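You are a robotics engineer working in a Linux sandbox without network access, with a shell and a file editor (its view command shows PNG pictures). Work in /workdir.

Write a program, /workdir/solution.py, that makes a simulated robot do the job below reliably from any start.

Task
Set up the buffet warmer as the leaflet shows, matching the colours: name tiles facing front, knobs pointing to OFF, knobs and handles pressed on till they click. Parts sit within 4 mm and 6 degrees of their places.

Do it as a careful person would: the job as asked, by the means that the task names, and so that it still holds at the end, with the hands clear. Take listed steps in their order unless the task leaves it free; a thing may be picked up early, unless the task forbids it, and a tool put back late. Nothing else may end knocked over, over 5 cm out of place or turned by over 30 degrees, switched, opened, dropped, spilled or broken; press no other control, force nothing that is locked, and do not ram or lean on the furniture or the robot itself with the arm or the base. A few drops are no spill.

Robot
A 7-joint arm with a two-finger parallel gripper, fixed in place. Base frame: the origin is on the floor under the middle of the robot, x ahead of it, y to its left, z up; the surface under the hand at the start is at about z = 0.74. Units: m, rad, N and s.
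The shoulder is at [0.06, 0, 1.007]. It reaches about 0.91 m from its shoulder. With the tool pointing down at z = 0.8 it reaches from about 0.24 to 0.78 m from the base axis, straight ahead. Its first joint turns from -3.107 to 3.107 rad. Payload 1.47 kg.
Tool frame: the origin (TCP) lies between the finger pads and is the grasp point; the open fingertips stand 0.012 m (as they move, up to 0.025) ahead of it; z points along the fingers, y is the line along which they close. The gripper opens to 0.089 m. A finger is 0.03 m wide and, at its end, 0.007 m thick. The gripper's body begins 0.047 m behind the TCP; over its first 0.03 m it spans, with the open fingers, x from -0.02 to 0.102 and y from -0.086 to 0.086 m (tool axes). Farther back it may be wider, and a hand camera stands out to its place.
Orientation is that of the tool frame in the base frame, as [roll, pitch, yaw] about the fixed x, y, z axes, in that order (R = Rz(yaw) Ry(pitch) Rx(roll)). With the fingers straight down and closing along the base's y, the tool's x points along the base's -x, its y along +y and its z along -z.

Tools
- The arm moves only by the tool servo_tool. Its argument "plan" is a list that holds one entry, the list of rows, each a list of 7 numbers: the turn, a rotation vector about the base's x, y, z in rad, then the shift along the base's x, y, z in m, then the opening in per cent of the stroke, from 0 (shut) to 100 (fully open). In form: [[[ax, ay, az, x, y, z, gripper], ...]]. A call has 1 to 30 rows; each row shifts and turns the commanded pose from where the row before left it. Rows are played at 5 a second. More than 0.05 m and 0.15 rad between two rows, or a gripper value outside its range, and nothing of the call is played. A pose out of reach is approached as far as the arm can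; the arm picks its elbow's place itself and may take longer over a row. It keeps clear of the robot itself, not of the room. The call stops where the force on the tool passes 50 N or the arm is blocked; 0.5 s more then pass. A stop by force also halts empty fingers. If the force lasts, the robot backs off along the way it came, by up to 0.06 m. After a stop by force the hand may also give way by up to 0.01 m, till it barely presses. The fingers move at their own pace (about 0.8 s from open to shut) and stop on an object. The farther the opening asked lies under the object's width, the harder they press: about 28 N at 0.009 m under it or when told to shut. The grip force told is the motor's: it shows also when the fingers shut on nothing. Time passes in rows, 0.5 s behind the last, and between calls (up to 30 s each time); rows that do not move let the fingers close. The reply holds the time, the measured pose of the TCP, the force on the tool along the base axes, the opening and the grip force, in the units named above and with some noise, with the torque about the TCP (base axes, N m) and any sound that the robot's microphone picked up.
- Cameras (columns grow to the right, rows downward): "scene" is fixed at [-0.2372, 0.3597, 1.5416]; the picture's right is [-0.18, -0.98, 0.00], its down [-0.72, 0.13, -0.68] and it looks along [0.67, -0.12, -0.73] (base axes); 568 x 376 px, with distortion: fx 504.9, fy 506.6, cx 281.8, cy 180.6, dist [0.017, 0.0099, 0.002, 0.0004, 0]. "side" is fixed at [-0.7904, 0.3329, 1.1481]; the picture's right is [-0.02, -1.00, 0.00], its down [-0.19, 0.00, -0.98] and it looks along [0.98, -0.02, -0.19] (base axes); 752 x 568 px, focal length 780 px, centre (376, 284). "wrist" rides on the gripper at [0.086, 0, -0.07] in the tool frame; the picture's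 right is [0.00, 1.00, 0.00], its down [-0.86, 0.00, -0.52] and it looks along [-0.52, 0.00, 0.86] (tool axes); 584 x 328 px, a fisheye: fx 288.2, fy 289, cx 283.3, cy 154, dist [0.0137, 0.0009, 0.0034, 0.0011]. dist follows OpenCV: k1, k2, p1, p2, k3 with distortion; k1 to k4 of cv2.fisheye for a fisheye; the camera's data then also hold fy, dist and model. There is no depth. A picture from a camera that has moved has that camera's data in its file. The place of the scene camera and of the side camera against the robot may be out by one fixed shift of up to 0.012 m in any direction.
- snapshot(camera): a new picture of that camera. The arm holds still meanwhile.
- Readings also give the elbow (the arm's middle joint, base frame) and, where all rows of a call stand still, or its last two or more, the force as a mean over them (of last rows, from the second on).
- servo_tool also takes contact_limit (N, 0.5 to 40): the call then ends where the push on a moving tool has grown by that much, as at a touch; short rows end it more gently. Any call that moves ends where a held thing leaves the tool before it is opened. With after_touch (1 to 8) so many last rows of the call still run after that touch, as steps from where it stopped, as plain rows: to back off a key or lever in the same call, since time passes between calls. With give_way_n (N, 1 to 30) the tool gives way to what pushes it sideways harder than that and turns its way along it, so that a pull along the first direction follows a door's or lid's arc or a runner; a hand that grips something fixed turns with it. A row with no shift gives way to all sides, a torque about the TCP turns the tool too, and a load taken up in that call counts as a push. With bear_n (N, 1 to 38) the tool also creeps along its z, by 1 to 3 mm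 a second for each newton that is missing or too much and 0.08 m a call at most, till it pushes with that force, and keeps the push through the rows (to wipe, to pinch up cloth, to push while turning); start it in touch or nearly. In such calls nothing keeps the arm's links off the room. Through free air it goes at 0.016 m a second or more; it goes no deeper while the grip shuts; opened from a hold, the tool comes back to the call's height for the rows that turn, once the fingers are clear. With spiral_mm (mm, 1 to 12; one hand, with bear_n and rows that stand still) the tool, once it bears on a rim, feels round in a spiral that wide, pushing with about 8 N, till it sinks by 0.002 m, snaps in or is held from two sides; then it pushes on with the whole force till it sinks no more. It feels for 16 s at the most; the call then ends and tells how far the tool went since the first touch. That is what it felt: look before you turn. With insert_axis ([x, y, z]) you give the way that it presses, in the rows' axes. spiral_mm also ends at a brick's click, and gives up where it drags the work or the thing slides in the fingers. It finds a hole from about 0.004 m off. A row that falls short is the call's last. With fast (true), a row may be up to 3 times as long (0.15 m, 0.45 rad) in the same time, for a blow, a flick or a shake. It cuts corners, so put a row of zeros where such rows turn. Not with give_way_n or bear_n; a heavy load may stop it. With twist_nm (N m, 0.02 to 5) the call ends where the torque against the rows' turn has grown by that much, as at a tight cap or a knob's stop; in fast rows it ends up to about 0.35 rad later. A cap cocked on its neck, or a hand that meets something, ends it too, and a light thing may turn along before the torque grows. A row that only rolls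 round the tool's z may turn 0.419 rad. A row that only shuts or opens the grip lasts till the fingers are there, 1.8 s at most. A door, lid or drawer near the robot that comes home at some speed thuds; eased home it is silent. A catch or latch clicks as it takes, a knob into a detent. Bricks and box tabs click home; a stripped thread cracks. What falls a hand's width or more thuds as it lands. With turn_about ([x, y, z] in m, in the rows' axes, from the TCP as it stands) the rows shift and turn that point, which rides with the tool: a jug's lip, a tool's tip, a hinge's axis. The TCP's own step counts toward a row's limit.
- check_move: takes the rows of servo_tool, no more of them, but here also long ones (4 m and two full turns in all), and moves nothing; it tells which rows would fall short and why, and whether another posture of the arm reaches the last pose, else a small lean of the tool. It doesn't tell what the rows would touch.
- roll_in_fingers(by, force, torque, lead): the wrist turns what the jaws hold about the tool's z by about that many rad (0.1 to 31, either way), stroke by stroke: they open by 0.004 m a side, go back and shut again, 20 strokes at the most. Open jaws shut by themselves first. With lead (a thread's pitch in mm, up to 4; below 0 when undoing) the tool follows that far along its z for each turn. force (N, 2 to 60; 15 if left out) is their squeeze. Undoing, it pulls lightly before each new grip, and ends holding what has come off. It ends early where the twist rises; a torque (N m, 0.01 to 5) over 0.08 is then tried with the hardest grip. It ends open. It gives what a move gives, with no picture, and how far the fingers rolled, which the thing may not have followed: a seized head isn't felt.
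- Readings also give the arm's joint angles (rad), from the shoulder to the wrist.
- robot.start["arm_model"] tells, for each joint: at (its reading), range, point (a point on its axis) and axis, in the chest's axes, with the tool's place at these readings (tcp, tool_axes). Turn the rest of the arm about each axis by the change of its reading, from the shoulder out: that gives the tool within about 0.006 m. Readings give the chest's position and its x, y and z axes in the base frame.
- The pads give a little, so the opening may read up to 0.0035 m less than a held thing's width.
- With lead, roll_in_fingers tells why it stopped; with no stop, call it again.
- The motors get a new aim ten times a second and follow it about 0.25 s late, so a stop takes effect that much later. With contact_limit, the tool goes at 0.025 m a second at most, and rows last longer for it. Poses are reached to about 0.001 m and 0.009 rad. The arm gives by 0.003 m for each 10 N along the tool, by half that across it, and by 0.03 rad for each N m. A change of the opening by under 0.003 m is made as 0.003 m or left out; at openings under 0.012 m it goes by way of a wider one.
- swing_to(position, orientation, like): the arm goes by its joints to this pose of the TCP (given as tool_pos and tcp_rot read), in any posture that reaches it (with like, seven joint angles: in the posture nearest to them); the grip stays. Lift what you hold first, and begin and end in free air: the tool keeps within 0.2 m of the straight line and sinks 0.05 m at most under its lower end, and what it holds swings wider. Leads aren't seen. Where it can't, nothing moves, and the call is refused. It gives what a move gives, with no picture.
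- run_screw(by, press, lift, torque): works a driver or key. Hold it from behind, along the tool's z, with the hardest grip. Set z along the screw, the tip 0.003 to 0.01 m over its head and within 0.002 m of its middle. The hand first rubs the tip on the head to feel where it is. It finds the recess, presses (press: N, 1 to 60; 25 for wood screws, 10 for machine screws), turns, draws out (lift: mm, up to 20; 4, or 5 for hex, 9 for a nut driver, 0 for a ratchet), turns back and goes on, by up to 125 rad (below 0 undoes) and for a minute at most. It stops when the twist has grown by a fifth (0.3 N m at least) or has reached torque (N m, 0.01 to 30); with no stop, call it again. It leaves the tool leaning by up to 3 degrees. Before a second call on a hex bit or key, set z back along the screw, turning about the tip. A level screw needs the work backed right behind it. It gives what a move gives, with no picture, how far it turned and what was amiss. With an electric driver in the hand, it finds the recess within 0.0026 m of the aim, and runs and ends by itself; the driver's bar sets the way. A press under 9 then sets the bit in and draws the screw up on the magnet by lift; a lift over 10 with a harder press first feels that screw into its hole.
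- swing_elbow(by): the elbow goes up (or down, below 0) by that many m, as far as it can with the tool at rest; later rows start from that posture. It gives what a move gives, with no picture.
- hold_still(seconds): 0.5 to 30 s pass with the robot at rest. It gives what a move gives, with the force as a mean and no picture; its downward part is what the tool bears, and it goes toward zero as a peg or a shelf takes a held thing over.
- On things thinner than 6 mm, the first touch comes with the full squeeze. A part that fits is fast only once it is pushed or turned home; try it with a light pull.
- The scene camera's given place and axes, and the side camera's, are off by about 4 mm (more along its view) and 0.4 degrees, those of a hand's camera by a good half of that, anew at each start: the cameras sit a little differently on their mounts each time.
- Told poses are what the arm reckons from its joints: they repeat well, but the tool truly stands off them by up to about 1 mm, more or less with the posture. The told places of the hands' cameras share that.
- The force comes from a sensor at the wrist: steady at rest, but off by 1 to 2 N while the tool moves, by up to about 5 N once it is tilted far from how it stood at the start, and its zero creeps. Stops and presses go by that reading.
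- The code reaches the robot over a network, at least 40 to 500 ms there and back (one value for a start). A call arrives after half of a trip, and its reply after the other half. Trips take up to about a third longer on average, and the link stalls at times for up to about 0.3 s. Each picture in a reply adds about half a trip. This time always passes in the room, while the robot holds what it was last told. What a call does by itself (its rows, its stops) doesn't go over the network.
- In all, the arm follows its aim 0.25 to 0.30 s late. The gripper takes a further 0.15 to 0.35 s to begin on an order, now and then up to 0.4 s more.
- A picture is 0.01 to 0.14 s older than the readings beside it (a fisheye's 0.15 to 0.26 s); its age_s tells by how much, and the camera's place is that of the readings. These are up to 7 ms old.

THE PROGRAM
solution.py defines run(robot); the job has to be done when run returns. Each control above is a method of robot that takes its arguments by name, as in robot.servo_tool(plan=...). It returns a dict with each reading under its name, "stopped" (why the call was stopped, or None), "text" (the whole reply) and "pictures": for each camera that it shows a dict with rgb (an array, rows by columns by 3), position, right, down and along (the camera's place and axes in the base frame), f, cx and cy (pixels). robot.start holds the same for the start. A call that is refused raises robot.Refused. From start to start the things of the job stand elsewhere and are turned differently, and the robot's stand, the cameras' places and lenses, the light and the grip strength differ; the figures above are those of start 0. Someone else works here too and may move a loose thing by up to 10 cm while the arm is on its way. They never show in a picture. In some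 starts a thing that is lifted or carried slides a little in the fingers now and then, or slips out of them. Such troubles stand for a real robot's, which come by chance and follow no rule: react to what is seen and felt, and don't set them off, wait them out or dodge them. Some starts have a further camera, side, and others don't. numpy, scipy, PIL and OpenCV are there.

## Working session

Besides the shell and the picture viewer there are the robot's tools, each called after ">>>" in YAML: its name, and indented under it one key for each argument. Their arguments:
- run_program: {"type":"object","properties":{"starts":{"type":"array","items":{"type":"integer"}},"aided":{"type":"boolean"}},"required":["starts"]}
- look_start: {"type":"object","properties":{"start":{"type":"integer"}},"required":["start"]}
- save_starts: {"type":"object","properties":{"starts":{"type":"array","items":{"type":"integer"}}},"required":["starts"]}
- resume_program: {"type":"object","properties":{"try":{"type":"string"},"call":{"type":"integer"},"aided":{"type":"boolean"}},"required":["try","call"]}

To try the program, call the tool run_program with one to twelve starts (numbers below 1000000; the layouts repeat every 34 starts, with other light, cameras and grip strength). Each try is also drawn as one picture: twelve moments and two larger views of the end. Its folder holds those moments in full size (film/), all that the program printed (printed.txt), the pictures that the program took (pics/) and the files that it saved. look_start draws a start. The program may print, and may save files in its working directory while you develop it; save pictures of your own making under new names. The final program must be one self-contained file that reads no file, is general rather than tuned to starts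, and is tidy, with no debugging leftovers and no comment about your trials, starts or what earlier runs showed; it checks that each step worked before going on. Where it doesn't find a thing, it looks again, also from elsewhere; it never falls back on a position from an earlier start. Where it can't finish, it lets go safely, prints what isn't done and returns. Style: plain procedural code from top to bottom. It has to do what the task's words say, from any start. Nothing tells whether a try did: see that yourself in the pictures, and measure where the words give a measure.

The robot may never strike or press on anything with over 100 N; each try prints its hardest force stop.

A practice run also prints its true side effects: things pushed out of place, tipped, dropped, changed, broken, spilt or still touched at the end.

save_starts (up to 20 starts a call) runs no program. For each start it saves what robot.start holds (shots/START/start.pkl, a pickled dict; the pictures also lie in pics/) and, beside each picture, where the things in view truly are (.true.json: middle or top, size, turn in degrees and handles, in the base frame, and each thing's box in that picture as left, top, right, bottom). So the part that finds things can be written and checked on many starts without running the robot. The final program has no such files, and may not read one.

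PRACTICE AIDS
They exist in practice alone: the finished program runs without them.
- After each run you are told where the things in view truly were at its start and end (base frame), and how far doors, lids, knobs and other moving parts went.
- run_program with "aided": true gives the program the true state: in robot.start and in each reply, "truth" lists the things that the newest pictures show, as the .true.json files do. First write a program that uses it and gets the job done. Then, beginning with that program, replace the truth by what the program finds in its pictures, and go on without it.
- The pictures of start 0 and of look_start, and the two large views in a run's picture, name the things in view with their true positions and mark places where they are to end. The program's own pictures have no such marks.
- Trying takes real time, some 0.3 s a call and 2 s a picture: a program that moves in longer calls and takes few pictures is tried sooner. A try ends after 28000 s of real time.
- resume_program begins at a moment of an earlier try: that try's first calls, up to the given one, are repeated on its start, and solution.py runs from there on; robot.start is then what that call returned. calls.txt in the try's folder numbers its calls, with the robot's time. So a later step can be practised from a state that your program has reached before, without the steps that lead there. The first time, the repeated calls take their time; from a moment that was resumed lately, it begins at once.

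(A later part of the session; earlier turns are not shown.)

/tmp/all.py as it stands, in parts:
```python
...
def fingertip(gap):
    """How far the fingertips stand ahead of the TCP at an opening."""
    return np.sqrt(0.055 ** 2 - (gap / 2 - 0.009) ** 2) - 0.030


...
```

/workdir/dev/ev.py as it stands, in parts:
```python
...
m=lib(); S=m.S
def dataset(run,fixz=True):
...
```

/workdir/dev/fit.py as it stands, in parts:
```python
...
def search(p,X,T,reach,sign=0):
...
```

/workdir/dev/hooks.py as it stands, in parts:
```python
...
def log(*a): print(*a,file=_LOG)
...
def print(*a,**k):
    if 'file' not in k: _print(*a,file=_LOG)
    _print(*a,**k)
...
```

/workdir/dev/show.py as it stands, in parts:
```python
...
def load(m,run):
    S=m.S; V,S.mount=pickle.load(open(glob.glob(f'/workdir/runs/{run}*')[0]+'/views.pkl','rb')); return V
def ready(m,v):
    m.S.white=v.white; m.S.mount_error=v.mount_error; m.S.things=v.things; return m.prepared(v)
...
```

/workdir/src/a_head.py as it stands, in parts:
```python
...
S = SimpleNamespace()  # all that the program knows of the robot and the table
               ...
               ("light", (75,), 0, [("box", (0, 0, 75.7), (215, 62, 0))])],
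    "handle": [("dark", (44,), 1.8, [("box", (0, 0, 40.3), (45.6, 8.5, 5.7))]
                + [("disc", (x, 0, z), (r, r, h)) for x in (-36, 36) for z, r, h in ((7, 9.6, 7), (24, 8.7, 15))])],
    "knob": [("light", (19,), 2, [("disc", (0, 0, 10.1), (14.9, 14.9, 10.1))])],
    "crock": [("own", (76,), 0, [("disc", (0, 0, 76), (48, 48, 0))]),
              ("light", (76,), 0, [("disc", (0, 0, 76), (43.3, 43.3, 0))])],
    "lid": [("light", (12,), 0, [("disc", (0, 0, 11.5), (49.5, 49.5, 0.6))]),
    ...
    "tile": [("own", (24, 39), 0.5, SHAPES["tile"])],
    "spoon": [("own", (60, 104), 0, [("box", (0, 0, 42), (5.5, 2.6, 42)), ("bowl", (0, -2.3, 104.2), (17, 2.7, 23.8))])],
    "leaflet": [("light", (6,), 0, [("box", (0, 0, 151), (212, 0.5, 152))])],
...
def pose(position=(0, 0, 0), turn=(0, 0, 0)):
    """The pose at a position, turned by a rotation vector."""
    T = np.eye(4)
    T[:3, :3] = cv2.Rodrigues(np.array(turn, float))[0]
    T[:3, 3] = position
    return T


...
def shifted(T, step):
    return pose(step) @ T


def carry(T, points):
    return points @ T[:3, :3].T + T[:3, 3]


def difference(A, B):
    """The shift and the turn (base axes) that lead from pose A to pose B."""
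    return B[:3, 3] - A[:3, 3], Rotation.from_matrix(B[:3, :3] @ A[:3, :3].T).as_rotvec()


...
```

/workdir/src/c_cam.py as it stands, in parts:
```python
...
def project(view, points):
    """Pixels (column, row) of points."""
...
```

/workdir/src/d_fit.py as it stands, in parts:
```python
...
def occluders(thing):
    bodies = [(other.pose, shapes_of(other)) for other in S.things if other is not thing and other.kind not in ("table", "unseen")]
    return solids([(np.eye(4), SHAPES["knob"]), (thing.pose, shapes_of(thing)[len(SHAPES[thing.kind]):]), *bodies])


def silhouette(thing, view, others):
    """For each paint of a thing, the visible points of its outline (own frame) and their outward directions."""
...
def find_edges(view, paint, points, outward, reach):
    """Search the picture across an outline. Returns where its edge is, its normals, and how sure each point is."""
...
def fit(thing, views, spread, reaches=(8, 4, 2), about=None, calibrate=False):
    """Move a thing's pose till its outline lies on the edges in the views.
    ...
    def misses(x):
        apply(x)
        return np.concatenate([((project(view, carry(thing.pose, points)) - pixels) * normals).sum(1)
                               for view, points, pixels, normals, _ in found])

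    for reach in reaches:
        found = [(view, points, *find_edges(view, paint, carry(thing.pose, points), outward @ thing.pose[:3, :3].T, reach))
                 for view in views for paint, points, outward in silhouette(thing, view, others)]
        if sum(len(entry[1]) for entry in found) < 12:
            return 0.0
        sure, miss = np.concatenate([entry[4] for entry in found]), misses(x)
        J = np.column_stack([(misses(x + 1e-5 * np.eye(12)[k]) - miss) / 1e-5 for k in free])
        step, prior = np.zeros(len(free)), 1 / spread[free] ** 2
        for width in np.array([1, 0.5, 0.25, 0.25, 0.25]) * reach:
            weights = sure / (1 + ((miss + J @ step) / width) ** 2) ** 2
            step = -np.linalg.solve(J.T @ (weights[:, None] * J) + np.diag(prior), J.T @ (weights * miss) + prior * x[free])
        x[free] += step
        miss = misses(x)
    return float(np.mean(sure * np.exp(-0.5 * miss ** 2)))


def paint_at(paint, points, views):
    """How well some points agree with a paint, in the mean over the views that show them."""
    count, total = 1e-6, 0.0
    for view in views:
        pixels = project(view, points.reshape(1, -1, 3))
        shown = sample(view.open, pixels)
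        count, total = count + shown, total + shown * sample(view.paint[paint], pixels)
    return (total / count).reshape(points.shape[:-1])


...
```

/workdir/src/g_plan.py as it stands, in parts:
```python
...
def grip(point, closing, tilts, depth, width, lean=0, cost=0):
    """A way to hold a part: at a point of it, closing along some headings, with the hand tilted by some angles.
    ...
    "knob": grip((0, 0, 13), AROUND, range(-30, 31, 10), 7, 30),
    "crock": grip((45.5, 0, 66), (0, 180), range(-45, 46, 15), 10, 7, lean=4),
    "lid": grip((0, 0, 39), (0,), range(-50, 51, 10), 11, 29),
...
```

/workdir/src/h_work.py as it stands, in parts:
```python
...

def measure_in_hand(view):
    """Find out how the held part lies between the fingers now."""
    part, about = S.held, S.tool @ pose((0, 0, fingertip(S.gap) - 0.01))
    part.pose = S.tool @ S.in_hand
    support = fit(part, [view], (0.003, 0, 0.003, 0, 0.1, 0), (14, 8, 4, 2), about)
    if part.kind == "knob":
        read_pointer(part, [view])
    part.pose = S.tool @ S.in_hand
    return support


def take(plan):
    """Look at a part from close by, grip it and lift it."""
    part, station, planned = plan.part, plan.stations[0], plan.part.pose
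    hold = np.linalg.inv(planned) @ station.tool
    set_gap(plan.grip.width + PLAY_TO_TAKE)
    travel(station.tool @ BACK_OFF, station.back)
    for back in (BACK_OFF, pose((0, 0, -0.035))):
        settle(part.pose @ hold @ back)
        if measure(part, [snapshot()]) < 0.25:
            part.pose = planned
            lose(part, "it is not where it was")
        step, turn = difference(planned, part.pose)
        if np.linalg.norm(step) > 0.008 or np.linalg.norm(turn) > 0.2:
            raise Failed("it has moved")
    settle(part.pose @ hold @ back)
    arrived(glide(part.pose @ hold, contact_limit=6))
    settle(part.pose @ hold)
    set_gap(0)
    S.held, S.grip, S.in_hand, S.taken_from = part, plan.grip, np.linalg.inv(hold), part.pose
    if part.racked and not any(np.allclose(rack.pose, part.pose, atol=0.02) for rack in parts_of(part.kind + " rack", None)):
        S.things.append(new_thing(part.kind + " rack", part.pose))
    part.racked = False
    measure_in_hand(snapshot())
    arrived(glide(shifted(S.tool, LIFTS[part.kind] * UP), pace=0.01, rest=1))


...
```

View /workdir/view/a.png

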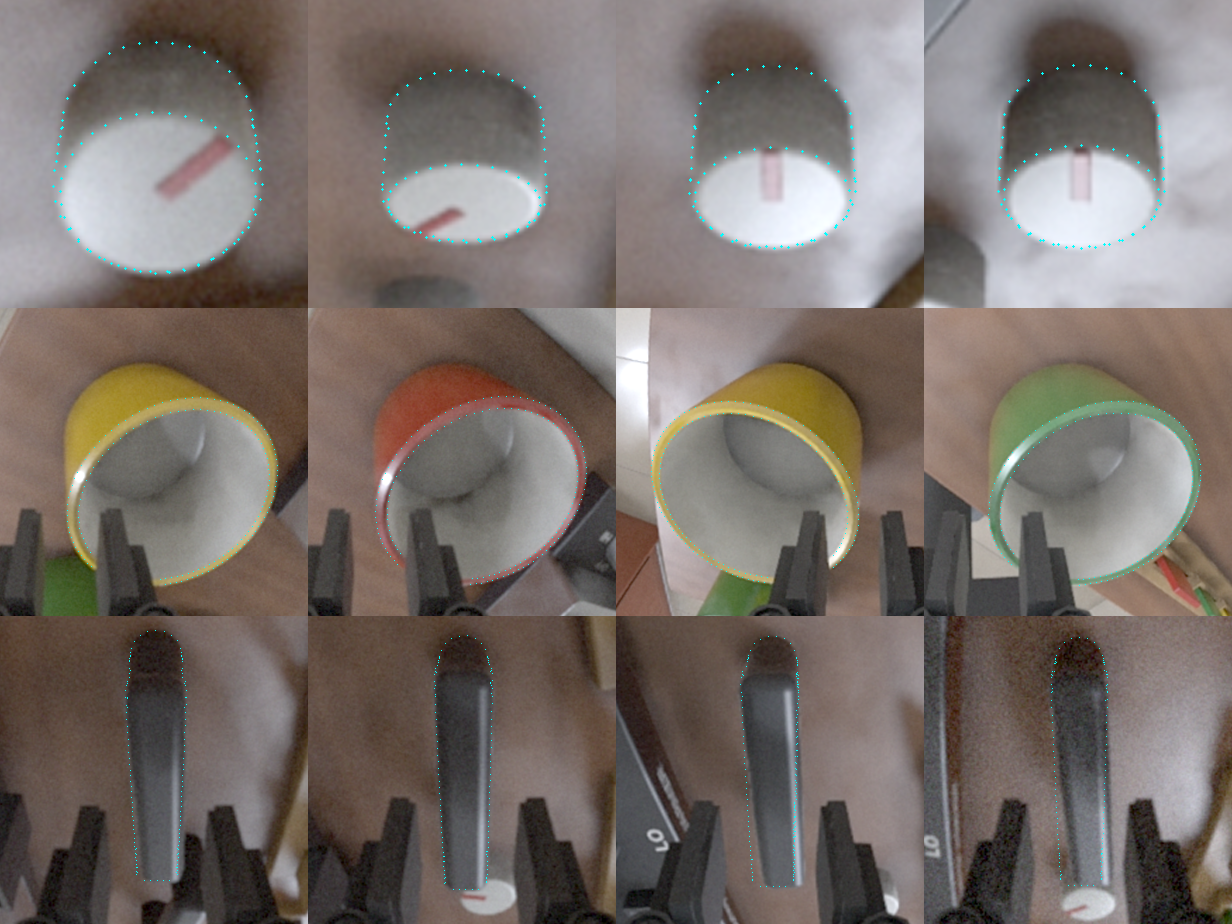

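```bash
cd /workdir; python - <<'E'
p='src/a_head.py'; s=open(p).read()
s=s.replace('''    "knob": [("light", (19,), 2, [("disc", (0, 0, 10.1), (14.9, 14.9, 10.1))])],''','''    "knob": [("light", (20,), 0, [("disc", (0, 0, 20.3), (14, 14, 0))]), ("grey", (), 2, [("disc", (0, 0, 10.1), (15, 15, 10.1))])],''')
s=s.replace('(0, 0, 76), (48, 48, 0)','(0, 0, 76.3), (48, 48, 0)').replace('(0, 0, 76), (43.3, 43.3, 0)','(0, 0, 76.3), (43.5, 43.5, 0)')
s=s.replace('(45.6, 8.5, 5.7)','(45.6, 8.5, 6)').replace('(24, 8.7, 15)','(24, 8.9, 15)')
s=s.replace('(5.5, 2.6, 42)), ("bowl", (0, -2.3, 104.2), (17, 2.7, 23.8))','(5.9, 2.2, 42)), ("bowl", (0, -2.7, 104.2), (17, 2.3, 24))')
open(p,'w').write(s)
p='src/d_fit.py'; s=open(p).read()
s=s.replace('''        sure, miss = np.concatenate([entry[4] for entry in found]), misses(x)
''','''        sure, miss = np.concatenate([entry[4] for entry in found]), misses(x)
        worth = min(25 * len(views) / len(miss), 1)  # neighbouring points err alike
''').replace("weights = sure / (1","weights = worth * sure / (1")
s=s.replace('''def paint_at(''','''def borne_out(thing, view):
    """The share of a thing's outline that lies near an edge in a picture."""
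    total, count = 0.0, 1e-6
    for paint, points, outward in silhouette(thing, view, occluders(thing)):
        points = carry(thing.pose, points)
        pixels, _, sure = find_edges(view, paint, points, outward @ thing.pose[:3, :3].T, 3)
        total, count = total + (sure * np.exp(-((pixels - project(view, points)) ** 2).sum(1) / 8)).sum(), count + len(points)
    return total / count


def paint_at(''')
open(p,'w').write(s)
p='src/h_work.py'; s=open(p).read()
old=s[s.index('def measure_in_hand('):s.index('def take(')]
new='''def measure_in_hand(view):
    """Find out how the held part lies between the fingers now: it may have slid toward their tips, and turned a little."""
    part, about = S.held, S.tool @ pose((0, 0, fingertip(S.gap) - 0.01))
    poses, supports = [S.tool @ pose((0, 0, slide)) @ S.in_hand for slide in np.arange(-0.004, 0.023, 0.0015)], []
    for part.pose in poses:
        supports.append(borne_out(part, view))
    found = []
    for k in np.argsort(supports)[::-1][:4]:
        part.pose = poses[k]
        support = fit(part, [view], (0.0005, 0, 0.002, 0, 0.012, 0), (6, 3, 2), about)
        found.append((support - 0.002 * abs(k - 3), part.pose))
    support, part.pose = max(found, key=lambda entry: entry[0])
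    S.in_hand = np.linalg.inv(S.tool) @ part.pose
    return support


'''
s=s.replace(old,new)
open(p,'w').write(s)
p='src/g_plan.py'; s=open(p).read()
s=s.replace("grip((45.5, 0, 66)","grip((43.4, 0, 66)")
open(p,'w').write(s)
E
cat > dev/t22.py <<'E'
# in-hand measure vs logged truth
from ev import *
import re
E={}
for run in sys.argv[1:]:
    info,_,(sv,w,TT,M)=dataset(run); V=load(m,run); txt=open('/workdir/runs/'+run+'/log.txt').read(); seen=set()
    for blk in re.split(r'\n(?=t\d+ TAKE)',txt)[1:]:
      for n,(k,rest) in enumerate(re.findall(r'v(\d+) fit \w+ \S+ d [^\n]*in hand\n(?:[^\n]*NEWPOS[^\n]*\n)*( *TRUE in hand[^\n]*)?',blk)[:2]):
        v=V[int(k)]; v.mount_error=M; ready(m,v); S.held=[t for t in v.things if t.is_held][0]; S.tool=v.tool; S.gap=v.gap; S.in_hand=H0=v.held[1]; kind=S.held.kind
        mid=np.array([0,0,dict(knob=10,crock=38,lid=23.5,tile=22,spoon=64,handle=23)[kind]/1e3])
        tr=np.array(re.search(r'\[(.*?)\]',rest).group(1).split(),float) if rest else np.zeros(3)
        if kind=='crock': S.in_hand=m.shifted(H0,(0,np.sign(tr[1])*.002,0))
        t0=time.time(); s=m.measure_in_hand(v); d=(m.carry(S.in_hand,mid)-m.carry(H0,mid))*1e3; e=d-tr; a=np.degrees(m.difference(H0,S.in_hand)[1][1])
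        E.setdefault((kind,n),[]).append(np.r_[e[0],e[2],a,s])
        if abs(e[[0,2]]).max()>2.5 or tr[2]>3.5 or s<.25: print(run[4:],k,kind,n,'est',d,'true',tr,'rot %.1f s %.2f'%(a,s),rest[-6:])
        [delattr(v,a) for a in('smooth','paint','lit','open','fingers')]
for k,e in sorted(E.items()): e=np.array(e); print(k,len(e),'mean',e.mean(0),'sd',e.std(0))
print(time.time()-t0)
E
python dev/t22.py 013_start{2,3,6,27,41,47}
```

```text
start2 24 knob 1 est [ 0.02 -0.    1.14] true [-0.6  0.9  1.1] rot 0.0 s 0.23 tilt 0
start2 29 knob 1 est [-0.    0.    0.59] true [-1.3  0.3  1.2] rot 0.0 s 0.20 tilt 0
start2 73 tile 0 est [0.   0.   5.03] true [-2.2  0.1  1.5] rot -0.0 s 0.69 tilt 1
start2 74 tile 1 est [-0.04  0.   -1.3 ] true [-3.4  0.1  1.2] rot -0.0 s 0.63 tilt 1
start3 73 tile 1 est [-0.01  0.   -3.99] true [-0.6 -0.4  1.2] rot -0.0 s 0.28 tilt 0
start3 77 tile 0 est [-0.12  0.   13.53] true [0.6 0.1 0.9] rot -0.1 s -0.02 tilt 0
start3 82 tile 0 est [-0.01  0.   11.09] true [-0.   0.6  1. ] rot -0.0 s 0.37 tilt 0
start3 88 spoon 1 est [-0.01  0.    0.39] true [-2.2 -0.8  3. ] rot -0.0 s 0.48 tilt 0
start3 92 spoon 0 est [0.02 0.   1.62] true [-1.4 -0.3  2.4] rot 0.0 s 0.20 tilt 0
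start6 14 handle 1 est [-0.04  0.   -0.5 ] true [0. 0. 0.] rot -0.1 s 0.18 
start6 18 knob 0 est [-0.05  0.   -0.1 ] true [-2.6 -0.1  2.5] rot 0.0 s 0.47 tilt 0
start6 48 lid 0 est [-0.19  0.    0.46] true [-3.6 -0.4  1.5] rot -0.1 s 0.29 tilt 0
start6 49 lid 1 est [-0.04 -0.   -1.25] true [-3.6 -0.6  6.8] rot -0.0 s 0.27 tilt 1
start6 54 lid 0 est [ 0.03  0.   -0.8 ] true [-5.3 -1.9 12.5] rot 0.0 s 0.26 tilt 6
start6 55 lid 1 est [-0.05  0.    0.42] true [-4.9 -2.4 12.5] rot -0.0 s 0.27 tilt 5
start6 60 lid 0 est [-0.55  0.   -2.7 ] true [-2.5 -0.5  1.3] rot -0.5 s 0.43 tilt 0
start6 61 lid 1 est [-0.06 -0.    6.13] true [-2.   0.1 10.8] rot -0.1 s 0.19 tilt 6
start41 18 handle 0 est [-0.05 -0.    0.56] true [0. 0. 0.] rot -0.0 s 0.23 
start41 55 crock 1 est [ 0.24 -2.    3.36] true [ 0.3 -1.   4.7] rot -0.1 s 0.66 tilt 0
start41 71 lid 1 est [-0.57  0.    3.36] true [-2.2  1.2  8.4] rot -0.4 s 0.33 tilt 0
start41 76 lid 0 est [-0.21  0.   -0.32] true [-3.3  0.8  8.8] rot -0.1 s 0.32 tilt 0
start41 77 lid 1 est [-0.32  0.   -0.69] true [-2.9  0.4  9.5] rot -0.2 s 0.31 tilt 0
start41 82 tile 0 est [-0.06  0.   -0.69] true [-0.4 -0.7  0.1] rot -0.1 s 0.00 tilt 1
start41 92 tile 0 est [ 0.17  0.   -2.52] true [-0.7  0.4  0.5] rot 0.0 s 0.46 tilt 1
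start47 13 handle 0 est [0.01 0.   5.43] true [0. 0. 0.] rot 0.0 s 0.26 
start47 14 handle 1 est [ 0.02  0.   14.41] true [0. 0. 0.] rot 0.0 s 0.31 
('crock', 0) 12 mean [ 0.06 -0.67 -0.07  0.55] sd [0.46 0.53 0.13 0.14]
('crock', 1) 12 mean [-0.28 -0.41 -0.06  0.5 ] sd [0.57 0.51 0.12 0.15]
('handle', 0) 9 mean [-0.02  0.72 -0.01  0.33] sd [0.04 1.96 0.03 0.06]
('handle', 1) 9 mean [ 0.    1.51 -0.    0.39] sd [0.04 4.72 0.05 0.12]
('knob', 0) 12 mean [ 0.59 -0.84  0.02  0.46] sd [1.05 0.83 0.08 0.07]
('knob', 1) 12 mean [ 0.51 -0.63  0.    0.35] sd [0.85 0.81 0.04 0.09]
('lid', 0) 12 mean [ 1.9  -2.68 -0.22  0.41] sd [1.39 4.04 0.16 0.14]
('lid', 1) 12 mean [ 1.86 -3.8  -0.15  0.32] sd [1.22 4.03 0.11 0.08]
('spoon', 0) 9 mean [ 0.42 -0.65 -0.04  0.58] sd [0.67 0.23 0.04 0.23]
('spoon', 1) 9 mean [ 0.37 -0.84 -0.07  0.69] sd [0.96 0.71 0.13 0.12]
('tile', 0) 9 mean [ 0.51  1.91 -0.02  0.45] sd [1.16 5.38 0.03 0.28]
('tile', 1) 9 mean [ 0.58 -0.89 -0.03  0.65] sd [1.29 2.   0.03 0.21]
0.4544100761413574
```

```bash
cd /workdir && wc -l src/*.py dev/hooks.py && cat mk && cat src/a_head.py
```

```text
  129 src/a_head.py
  281 src/b_arm.py
  112 src/c_cam.py
  192 src/d_fit.py
  107 src/e_search.py
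  102 src/f_survey.py
   81 src/g_plan.py
  220 src/h_work.py
   80 dev/hooks.py
 1304 total
#!/bin/sh
# mk [dev run file]
cd /workdir
if [ -n "$1" ]; then cat src/*.py dev/hooks.py $1 > solution.py; else cat src/*.py > solution.py; fi
cd /tmp && python -c "import sys; sys.path.insert(0,'/workdir'); import solution"
"""Set up the buffet warmer as its leaflet shows.

The hand camera finds the warmer and the parts. Each part is then looked at again, picked up, measured in
the fingers, set into its place and checked: handles, knobs, crocks, lids, name tiles, spoons.
Poses are 4 x 4 matrices in the base frame; lengths are in metres.
"""
from functools import lru_cache
from types import SimpleNamespace

import cv2
import numpy as np
from scipy.optimize import least_squares
from scipy.spatial.transform import Rotation

UP = np.array([0.0, 0.0, 1.0])
TABLE_HEIGHT = 0.74
STROKE = 0.089

S = SimpleNamespace()  # all that the program knows of the robot and the table


class Failed(Exception):
    """A step did not work; the message says why."""


# ---------------------------------------------------------------- shapes

# Solids are (form, centre, half sizes) in mm, in the frame of their thing: origin under its middle, x to the
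# right, y to the back, z up, as it stands on the finished warmer.
WELLS = (-125, 0, 125)
SHAPES = {
    "warmer": [("box", (0, 0, 38), (215, 62, 38)), ("box", (0, -94, 16), (215, 32.5, 16))]
              + [("box", (x - 27, -95, 39), (27, 8, 7)) for x in WELLS]
              + [("box", (x, 72, 56), (11, 10, 20)) for x in WELLS]
              + [("disc", (x + 30, -95, 38), (3, 3, 6)) for x in WELLS]
              + [("disc", (x, y, 81), (4, 4, 5)) for x in (-200, 200) for y in (-36, 36)],
    "handle": [("box", (0, 0, 40.5), (46, 8.5, 5.5))] + [("disc", (x, 0, 17.5), (9.5, 9.5, 17.5)) for x in (-36, 36)],
    "knob": [("disc", (0, 0, 10), (15, 15, 10))],
    "crock": [("disc", (0, 0, 38), (48, 48, 38))],
    "lid": [("disc", (0, 0, 13), (49.5, 49.5, 2)), ("disc", (0, 0, 39), (14.5, 14.5, 8)),
            ("disc", (0, 0, 23), (9, 9, 8)), ("disc", (0, 0, 8), (41, 41, 8))],
    "tile": [("box", (0, 0, 22), (22, 3, 22))],
    "spoon": [("box", (0, 0, 42), (6, 3, 42)), ("bowl", (0, 0, 104), (17, 3.5, 24))],
    "tile rack": [("box", (0, 0, -6), (38, 23, 6)), ("box", (0, 0, 7), (27, 8, 7))],
    "spoon rack": [("box", (0, 0, -6), (31, 23, 6)), ("box", (0, 0, 15), (11, 8, 15))],
    "leaflet": [("box", (0, 65, 151), (212, 65, 152))],
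    "table": [("box", (0, 0, -500), (2000, 2000, 500)), ("box", (0, 740, 0), (2000, 500, 2000))],  # with the wall
    "unseen": [("box", (0, 0, 70), (2000, 2000, 70))],
}

# What a camera sees of each thing: (paint, heights at which it is searched for, radius of its edges, solids).
# The paint "own" is the thing's colour.
COLOURS = ("yellow", "red", "green")
PAINTS = (*COLOURS, "light", "dark", "grey", "wood")
LOOKS = {
    "warmer": [("dark", (75,), 0, [("disc", (x, 0, 75.7), (49.2, 49.2, 0)) for x in WELLS]),
               ("light", (75,), 0, [("box", (0, 0, 75.7), (215, 62, 0))])],
    "handle": [("dark", (44,), 1.8, [("box", (0, 0, 40.3), (45.6, 8.5, 6))]
                + [("disc", (x, 0, z), (r, r, h)) for x in (-36, 36) for z, r, h in ((7, 9.6, 7), (24, 8.9, 15))])],
    "knob": [("light", (20,), 0, [("disc", (0, 0, 20.3), (14, 14, 0))]), ("grey", (), 2, [("disc", (0, 0, 10.1), (15, 15, 10.1))])],
    "crock": [("own", (76,), 0, [("disc", (0, 0, 76.3), (48, 48, 0))]),
              ("light", (76,), 0, [("disc", (0, 0, 76.3), (43.5, 43.5, 0))])],
    "lid": [("light", (12,), 0, [("disc", (0, 0, 11.5), (49.5, 49.5, 0.6))]),
            ("dark", (45,), 1, [("disc", (0, 0, 38.6), (14.4, 14.4, 8.2)), ("disc", (0, 0, 26), (10.6, 10.6, 9))])],
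    "tile": [("own", (24, 39), 0.5, SHAPES["tile"])],
    "spoon": [("own", (60, 104), 0, [("box", (0, 0, 42), (5.9, 2.2, 42)), ("bowl", (0, -2.7, 104.2), (17, 2.3, 24))])],
    "leaflet": [("light", (6,), 0, [("box", (0, 0, 151), (212, 0.5, 152))])],
    "table": [("wood", (0,), 0, [("box", (0, 0, 0), (619, 235, 0))])],
}


# ---------------------------------------------------------------- poses

def unit(v):
    return v / (np.linalg.norm(v, axis=-1, keepdims=True) + 1e-12)


def pose(position=(0, 0, 0), turn=(0, 0, 0)):
    """The pose at a position, turned by a rotation vector."""
    T = np.eye(4)
    T[:3, :3] = cv2.Rodrigues(np.array(turn, float))[0]
    T[:3, 3] = position
    return T


def spin(angle):
    return pose(turn=(0, 0, angle))


def frame(position, z, x):
    """The pose whose z axis is z and whose x axis is as near to x as it can be."""
    z = unit(np.array(z, float))
    x = unit(x - z * np.dot(x, z))
    T = pose(position)
    T[:3, :3] = np.column_stack([x, np.cross(z, x), z])
    return T


def shifted(T, step):
    return pose(step) @ T


def carry(T, points):
    return points @ T[:3, :3].T + T[:3, 3]


def difference(A, B):
    """The shift and the turn (base axes) that lead from pose A to pose B."""
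    return B[:3, 3] - A[:3, 3], Rotation.from_matrix(B[:3, :3] @ A[:3, :3].T).as_rotvec()


def between(A, B, share):
    step, turn = difference(A, B)
    T = pose(turn=turn * share) @ A
    T[:3, 3] = A[:3, 3] + step * share
    return T


def heading(v):
    return np.arctan2(v[1], v[0])


def new_thing(kind, where, colour=None):
    return SimpleNamespace(kind=kind, pose=where, colour=colour, place=None, racked=False)


def shapes_of(thing):
    return SHAPES[thing.kind] + (SHAPES[thing.kind + " rack"] if thing.racked else [])
```

```bash
cd /workdir && cat src/b_arm.py
```

```text
# ---------------------------------------------------------------- kinematics

def load_arm(start):
    model, chest = start["arm_model"], np.array(start["chest position"])
    axes = np.array(model["tool_axes"])
    S.arm = SimpleNamespace(at=np.array(model["at"]), axes=unit(np.array(model["axis"])),
                            points=np.array(model["point"]) + chest,
                            tool=frame(model["tcp"] + chest, axes[2], axes[0]),
                            low=np.array(model["range"])[:, 0] + 0.08, high=np.array(model["range"])[:, 1] - 0.08)
    S.arm.low[3] = 0.62  # the arm is at full stretch a little below this elbow angle
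    S.shoulder = S.arm.points[0]


def forward(q):
    """Tool poses, joint points and joint axes for rows of joint angles."""
    T, points, axes = np.tile(np.eye(4), (len(q), 1, 1)), [], []
    for angle, point, axis in zip((q - S.arm.at).T, S.arm.points, S.arm.axes):
        points.append(T[:, :3, :3] @ point + T[:, :3, 3])
        axes.append(T[:, :3, :3] @ axis)
        joint = np.tile(np.eye(4), (len(q), 1, 1))
        joint[:, :3, :3] = Rotation.from_rotvec(np.outer(angle, axis)).as_matrix()
        joint[:, :3, 3] = point - joint[:, :3, :3] @ point
        T = T @ joint
    return T @ S.arm.tool, np.stack(points, 1), np.stack(axes, 1)


def inverse(goals, q, relax=0):
    """Joint angles for the goal poses, found from q on, and whether they reach them.

    For the first `relax` rounds the posture also drifts to one with the elbow up and the wrist unrolled.
    """
    q = np.array(q, float)
    for k in range(relax + 14):
        T, points, axes = forward(q)
        turn = Rotation.from_matrix(goals[:, :3, :3] @ T[:, :3, :3].transpose(0, 2, 1)).as_rotvec()
        error = np.hstack([goals[:, :3, 3] - T[:, :3, 3], 0.3 * turn])
        J = np.concatenate([np.cross(axes, T[:, None, :3, 3] - points), 0.3 * axes], 2)
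        drift = -q * [0, 0, 0.3, 0, 0.1, 0, 0] * (k < relax)
        drift[:, 6] -= np.sign(q[:, 6]) * np.maximum(abs(q[:, 6]) - 2.4, 0) * (k < relax)
        missing = error - np.einsum("nij,ni->nj", J, drift)
        damped = J.transpose(0, 2, 1) @ J + (1e-3 if k < relax / 2 else 2e-5) * np.eye(6)
        step = drift + (J @ np.linalg.solve(damped, missing[..., None]))[..., 0]
        q += step / np.maximum(abs(step).max(1, keepdims=True) / 0.35, 1)
        q = np.clip(q, S.arm.low, S.arm.high)
    return q, np.linalg.norm(error, axis=1) < 0.0005


def strain(q):
    """How awkward postures are: elbow aside or stretched or folded, wrist rolled, joints near their ends."""
    near_end = np.maximum(0.35 - np.minimum(q - S.arm.low, S.arm.high - q), 0).sum(-1)
    return (0.5 * q[..., 2] ** 2 + 0.4 * q[..., 4] ** 2 + 0.08 * q[..., 6] ** 2 + 4 * near_end
            + 3 * np.maximum(0.25 - q[..., 5], 0) + 4 * np.maximum(-0.7 - q[..., 1], 0) + 4 * np.maximum(q[..., 3] - 2.7, 0))


def postures(goals):
    """The easiest posture for each goal pose, and its strain (infinite where the pose is out of reach)."""
    goals = np.array(goals)
    offset = goals[:, :3, 3] - 0.2 * goals[:, :3, 2] - S.shoulder
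    bearing = np.arctan2(offset[:, 1], offset[:, 0])
    roll = (bearing - np.arctan2(goals[:, 1, 1], goals[:, 0, 1]) + np.pi / 2) % (2 * np.pi) - np.pi
    seeds = []
    for bend, aside in ((1.0, 0), (-0.7, 0), (1.0, -0.6), (1.0, 0.6)):
        seed = np.tile([0, 0.2, aside, 1.9, 0, bend, 0], (len(goals), 1))
        seed[:, 0], seed[:, 6] = bearing - aside, roll if aside == 0 else np.where(abs(roll) > 2.4, 4 * aside, roll)
        seeds.append(seed)
    q, reached = inverse(np.tile(goals, (len(seeds), 1, 1)), np.vstack(seeds), relax=30)
    cost = np.where(reached, strain(q), np.inf).reshape(len(seeds), -1)
    best, each = cost.argmin(0), np.arange(len(goals))
    return q.reshape(len(seeds), -1, 7)[best, each], cost[best, each]


def follow(q, goal):
    """The postures along the straight way from posture q to a goal pose, or None if the arm cannot follow it."""
    start = forward(q[None])[0][0]
    step, turn = difference(start, goal)
    count = int(max(np.linalg.norm(step) / 0.025, np.linalg.norm(turn) / 0.2)) + 1
    way = [q]
    for k in range(1, count + 1):
        after, reached = inverse(between(start, goal, k / count)[None], way[-1][None])
        if not reached[0] or abs(after[0] - way[-1]).max() > 0.6:
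            return None
        way.append(after[0])
    return np.array(way)


# ---------------------------------------------------------------- clearance

def box_points(centre, half, spacing):
    """Points all over the faces of a box."""
    axes = [np.linspace(-h, h, int(np.ceil(2 * h / spacing)) + 1) for h in half]
    grid = np.stack(np.meshgrid(*axes), -1).reshape(-1, 3)
    return grid[(abs(grid) >= np.array(half) - 1e-9).any(1)] + centre


def fingertip(gap):
    """How far the fingertips stand ahead of the TCP at an opening."""
    return np.sqrt(0.055 ** 2 - (gap / 2 - 0.009) ** 2) - 0.030


def finger_boxes(gap):
    """(centre, half sizes) of the pads, finger backs, finger joints and knuckles in the tool frame."""
    tip, boxes = fingertip(gap), []
    span = np.interp(gap, (0, 0.027, 0.049, STROKE), (0.052, 0.064, 0.072, 0.086))
    back = np.interp(gap, (0, 0.027, 0.049, STROKE), (0.042, 0.048, 0.056, 0.072))
    for side in (-1, 1):
        joint = np.array([0, side * (gap / 2 + 0.011), tip - 0.05])
        knuckle = np.array([0, side * (span - 0.008), -back])
        boxes += [((0, side * (gap / 2 + 0.0035), tip - 0.02), (0.0155, 0.0035, 0.02)),
                  ((0, side * (gap / 2 + 0.0105), tip - 0.023), (0.009, 0.0035, 0.017)),
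                  (joint, (0.0155, 0.009, 0.01)), ((joint + knuckle) / 2, (0.009, 0.011, 0.009)),
                  (knuckle, (0.009, 0.008, 0.008))]
    return boxes


@lru_cache(maxsize=64)
def hand_points(gap):
    """Points over the hand in the tool frame, and the room that each should have around it."""
    body = [((0.007, 0, -0.064), (0.027, 0.052, 0.018)), ((0, 0, -0.13), (0.036, 0.052, 0.048)),
            ((-0.043, 0, -0.099), (0.013, 0.026, 0.019)), ((0.091, 0, -0.083), (0.017, 0.014, 0.017))]
    fingers = np.vstack([box_points(centre, half, 0.011) for centre, half in finger_boxes(gap)])
    body = np.vstack([box_points(centre, half, 0.015) for centre, half in body])
    return np.vstack([fingers, body]), np.r_[np.zeros(len(fingers)), np.full(len(body), 0.002)]


def part_points(kind):
    """Points over a part, in its own frame."""
    clouds = []
    for form, centre, half in SHAPES[kind]:
        points = box_points((0, 0, 0), half, 12)
        if form == "disc":
            points[:, :2] /= np.maximum(np.hypot(points[:, :1], points[:, 1:2]) / half[0], 1)
        clouds.append((points + centre) / 1000)
    return np.vstack(clouds)


def solids(bodies):
    """Arrays that describe the solids of some bodies, each given as (pose, shapes)."""
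    rows = [(where @ pose(np.array(centre) / 1000), np.array(half) / 1000, form == "disc", form == "bowl")
            for where, shapes in bodies for form, centre, half in shapes]
    poses, halves, discs, bowls = (np.array(column) for column in zip(*rows))
    return SimpleNamespace(poses=poses, halves=halves, discs=discs, bowls=bowls)


def obstacles(*but):
    things = [thing for thing in S.things if not any(thing is other for other in (S.held, *but))]
    room = solids([(thing.pose, shapes_of(thing)) for thing in things])
    room.exact = np.array([thing.kind in ("table", "warmer") for thing in things for _ in shapes_of(thing)])
    return room


def distances(points, room, among=slice(None)):
    """Signed distances from points (columns) to solids (rows)."""
    poses, halves, discs = room.poses[among], room.halves[among], room.discs[among]
    local = (points[None] - poses[:, None, :3, 3]) @ poses[:, :3, :3]
    out = abs(local) - halves[:, None]
    out[discs, :, 0] = np.hypot(local[discs, :, 0], local[discs, :, 1]) - halves[discs, :1]
    out[discs, :, 1] = -1
    return np.linalg.norm(np.maximum(out, 0), axis=2) + np.minimum(out.max(2), 0)


def clearance(way, room, hand, trust=1):
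    """The least room that hand and forearm have in the postures of a way, up to 0.05.

    The room to the table and the warmer, whose places are well known, counts `trust` times.
    """
    least = 0.05
    for T, joints in zip(*forward(np.atleast_2d(way))[:2]):
        wrist, elbow = joints[4], joints[3]
        arm = [*carry(T, np.array([(0, 0, -0.2), (0, 0, -0.25)])), *(wrist + k * (elbow - wrist) / 4 for k in range(4))]
        for points, pad in ((carry(T, hand[0]), hand[1]), (np.array(arm), [0.045, 0.045, 0.06, 0.065, 0.07, 0.07])):
            middle = (points.max(0) + points.min(0)) / 2
            near = distances(middle[None], room)[:, 0] < np.linalg.norm(points - middle, axis=1).max() + 0.08
            if near.any():
                gaps = (distances(points, room, near) - pad).min(1)
                least = min(least, (gaps * np.where(room.exact[near], trust, 1)).min())
    return least


def hand_and_load():
    points, pad = hand_points(S.gap)
    if S.held is None:
        return points, pad
    load = carry(S.in_hand, part_points(S.held.kind))
    return np.vstack([points, load]), np.r_[pad, np.zeros(len(load))]


# ---------------------------------------------------------------- moving

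def note(reply):
    """Keep the readings of a reply."""
    S.tool = pose(reply["tool_pos"], Rotation.from_euler("xyz", reply["tcp_rot"]).as_rotvec())
    S.joints, S.gap, S.force = np.array(reply["joint angles"]), reply["finger_gap"], np.array(reply["force"])
    return reply


def play(rows, **options):
    """Play rows of (turn, shift) with the opening last asked for."""
    rows = [[float(value) for value in (*row, S.opening)] for row in rows]
    return note(S.robot.servo_tool(plan=[rows], **options))


def glide(goal, pace=0.03, rest=0, **options):
    """Move the tool straight to a pose, at most `pace` metres a row. Returns the last reply."""
    step, turn = difference(S.tool, goal)
    count = int(max(np.linalg.norm(step) / pace, np.linalg.norm(turn) / 0.12)) + 1
    rows = [np.r_[turn, step] / count] * count + [np.zeros(6)] * rest
    for first in range(0, len(rows), 30):
        reply = play(rows[first:first + 30], **options)
        if reply["stopped"]:
            break
    return reply


def set_gap(gap):
    S.opening = 100 * min(gap / STROKE, 1)
    return play([np.zeros(6)] * 2)


def swing(goal, q):
    """Go to a pose by the joints. Returns False if the robot refuses."""
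    try:
        arrived(note(S.robot.swing_to(position=goal[:3, 3].tolist(), like=q.tolist(),
                                      orientation=Rotation.from_matrix(goal[:3, :3]).as_euler("xyz").tolist())))
    except S.robot.Refused:
        return False
    return True


def lifted(T, q, level, room, hand):
    """A free pose above T at a level, drawn in toward the shoulder if need be, and the way there from posture q."""
    rise, at_start = max(level - T[2, 3], 0), clearance(q, room, hand)
    inward = unit((S.shoulder - T[:3, 3]) * [1, 1, 0])
    for slant in (0, 0.3, 0.7):
        high = shifted(T, rise * (UP + slant * inward))
        way = follow(q, high)
        if way is not None and clearance(way[-1], room, hand) > 0.03 and clearance(way, room, hand) > min(at_start - 0.002, 0.008):
            return high, way[-1]
    return None, None


def travel(goal, q):
    """Go to a pose and posture by a way that is clear of everything: straight, or else up, across and down."""
    room, hand = obstacles(), hand_and_load()
    at_ends = min(clearance(S.joints, room, hand), clearance(q, room, hand), 0.02)
    way = follow(S.joints, goal)
    if way is not None and abs(way[-1] - q).max() < 0.35 and clearance(way, room, hand) > at_ends - 0.003:
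        return arrived(glide(goal, rest=1))
    for level in S.table + np.array([0.16, 0.20, 0.24, 0.28, 0.33, 0.38, 0.45]):
        (start, up), (end, down) = lifted(S.tool, S.joints, level, room, hand), lifted(goal, q, level, room, hand)
        if up is None or down is None:
            continue
        across = np.linspace(up, down, int(abs(up - down).max() / 0.08) + 2)
        if clearance(across, room, hand) < 0.028:
            continue
        if start[2, 3] > S.tool[2, 3] + 0.003:
            arrived(glide(start))
        if swing(end, down) or all(swing(T, via) for via, T in zip(across[3::3], forward(across[3::3])[0])) and swing(end, down):
            return arrived(glide(goal, rest=1))
    raise Failed("there is no clear way for the arm")


def lose(part, why):
    """Forget a part that is not where it should be, and give up the step; the search for it begins where it last was."""
    S.things = [thing for thing in S.things if thing is not part]
    S.held, S.lost_at = None, part.pose[:3, 3]
    raise Failed(why)


def check_grip():
    if S.held is not None:
        S.held.pose = S.tool @ S.in_hand
        if S.gap < S.grip.width / 2:
            lose(S.held, "it is not in the fingers")


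def arrived(reply):
    check_grip()
    if reply["stopped"]:
        raise Failed("the arm was stopped on its way: " + reply["stopped"])
```

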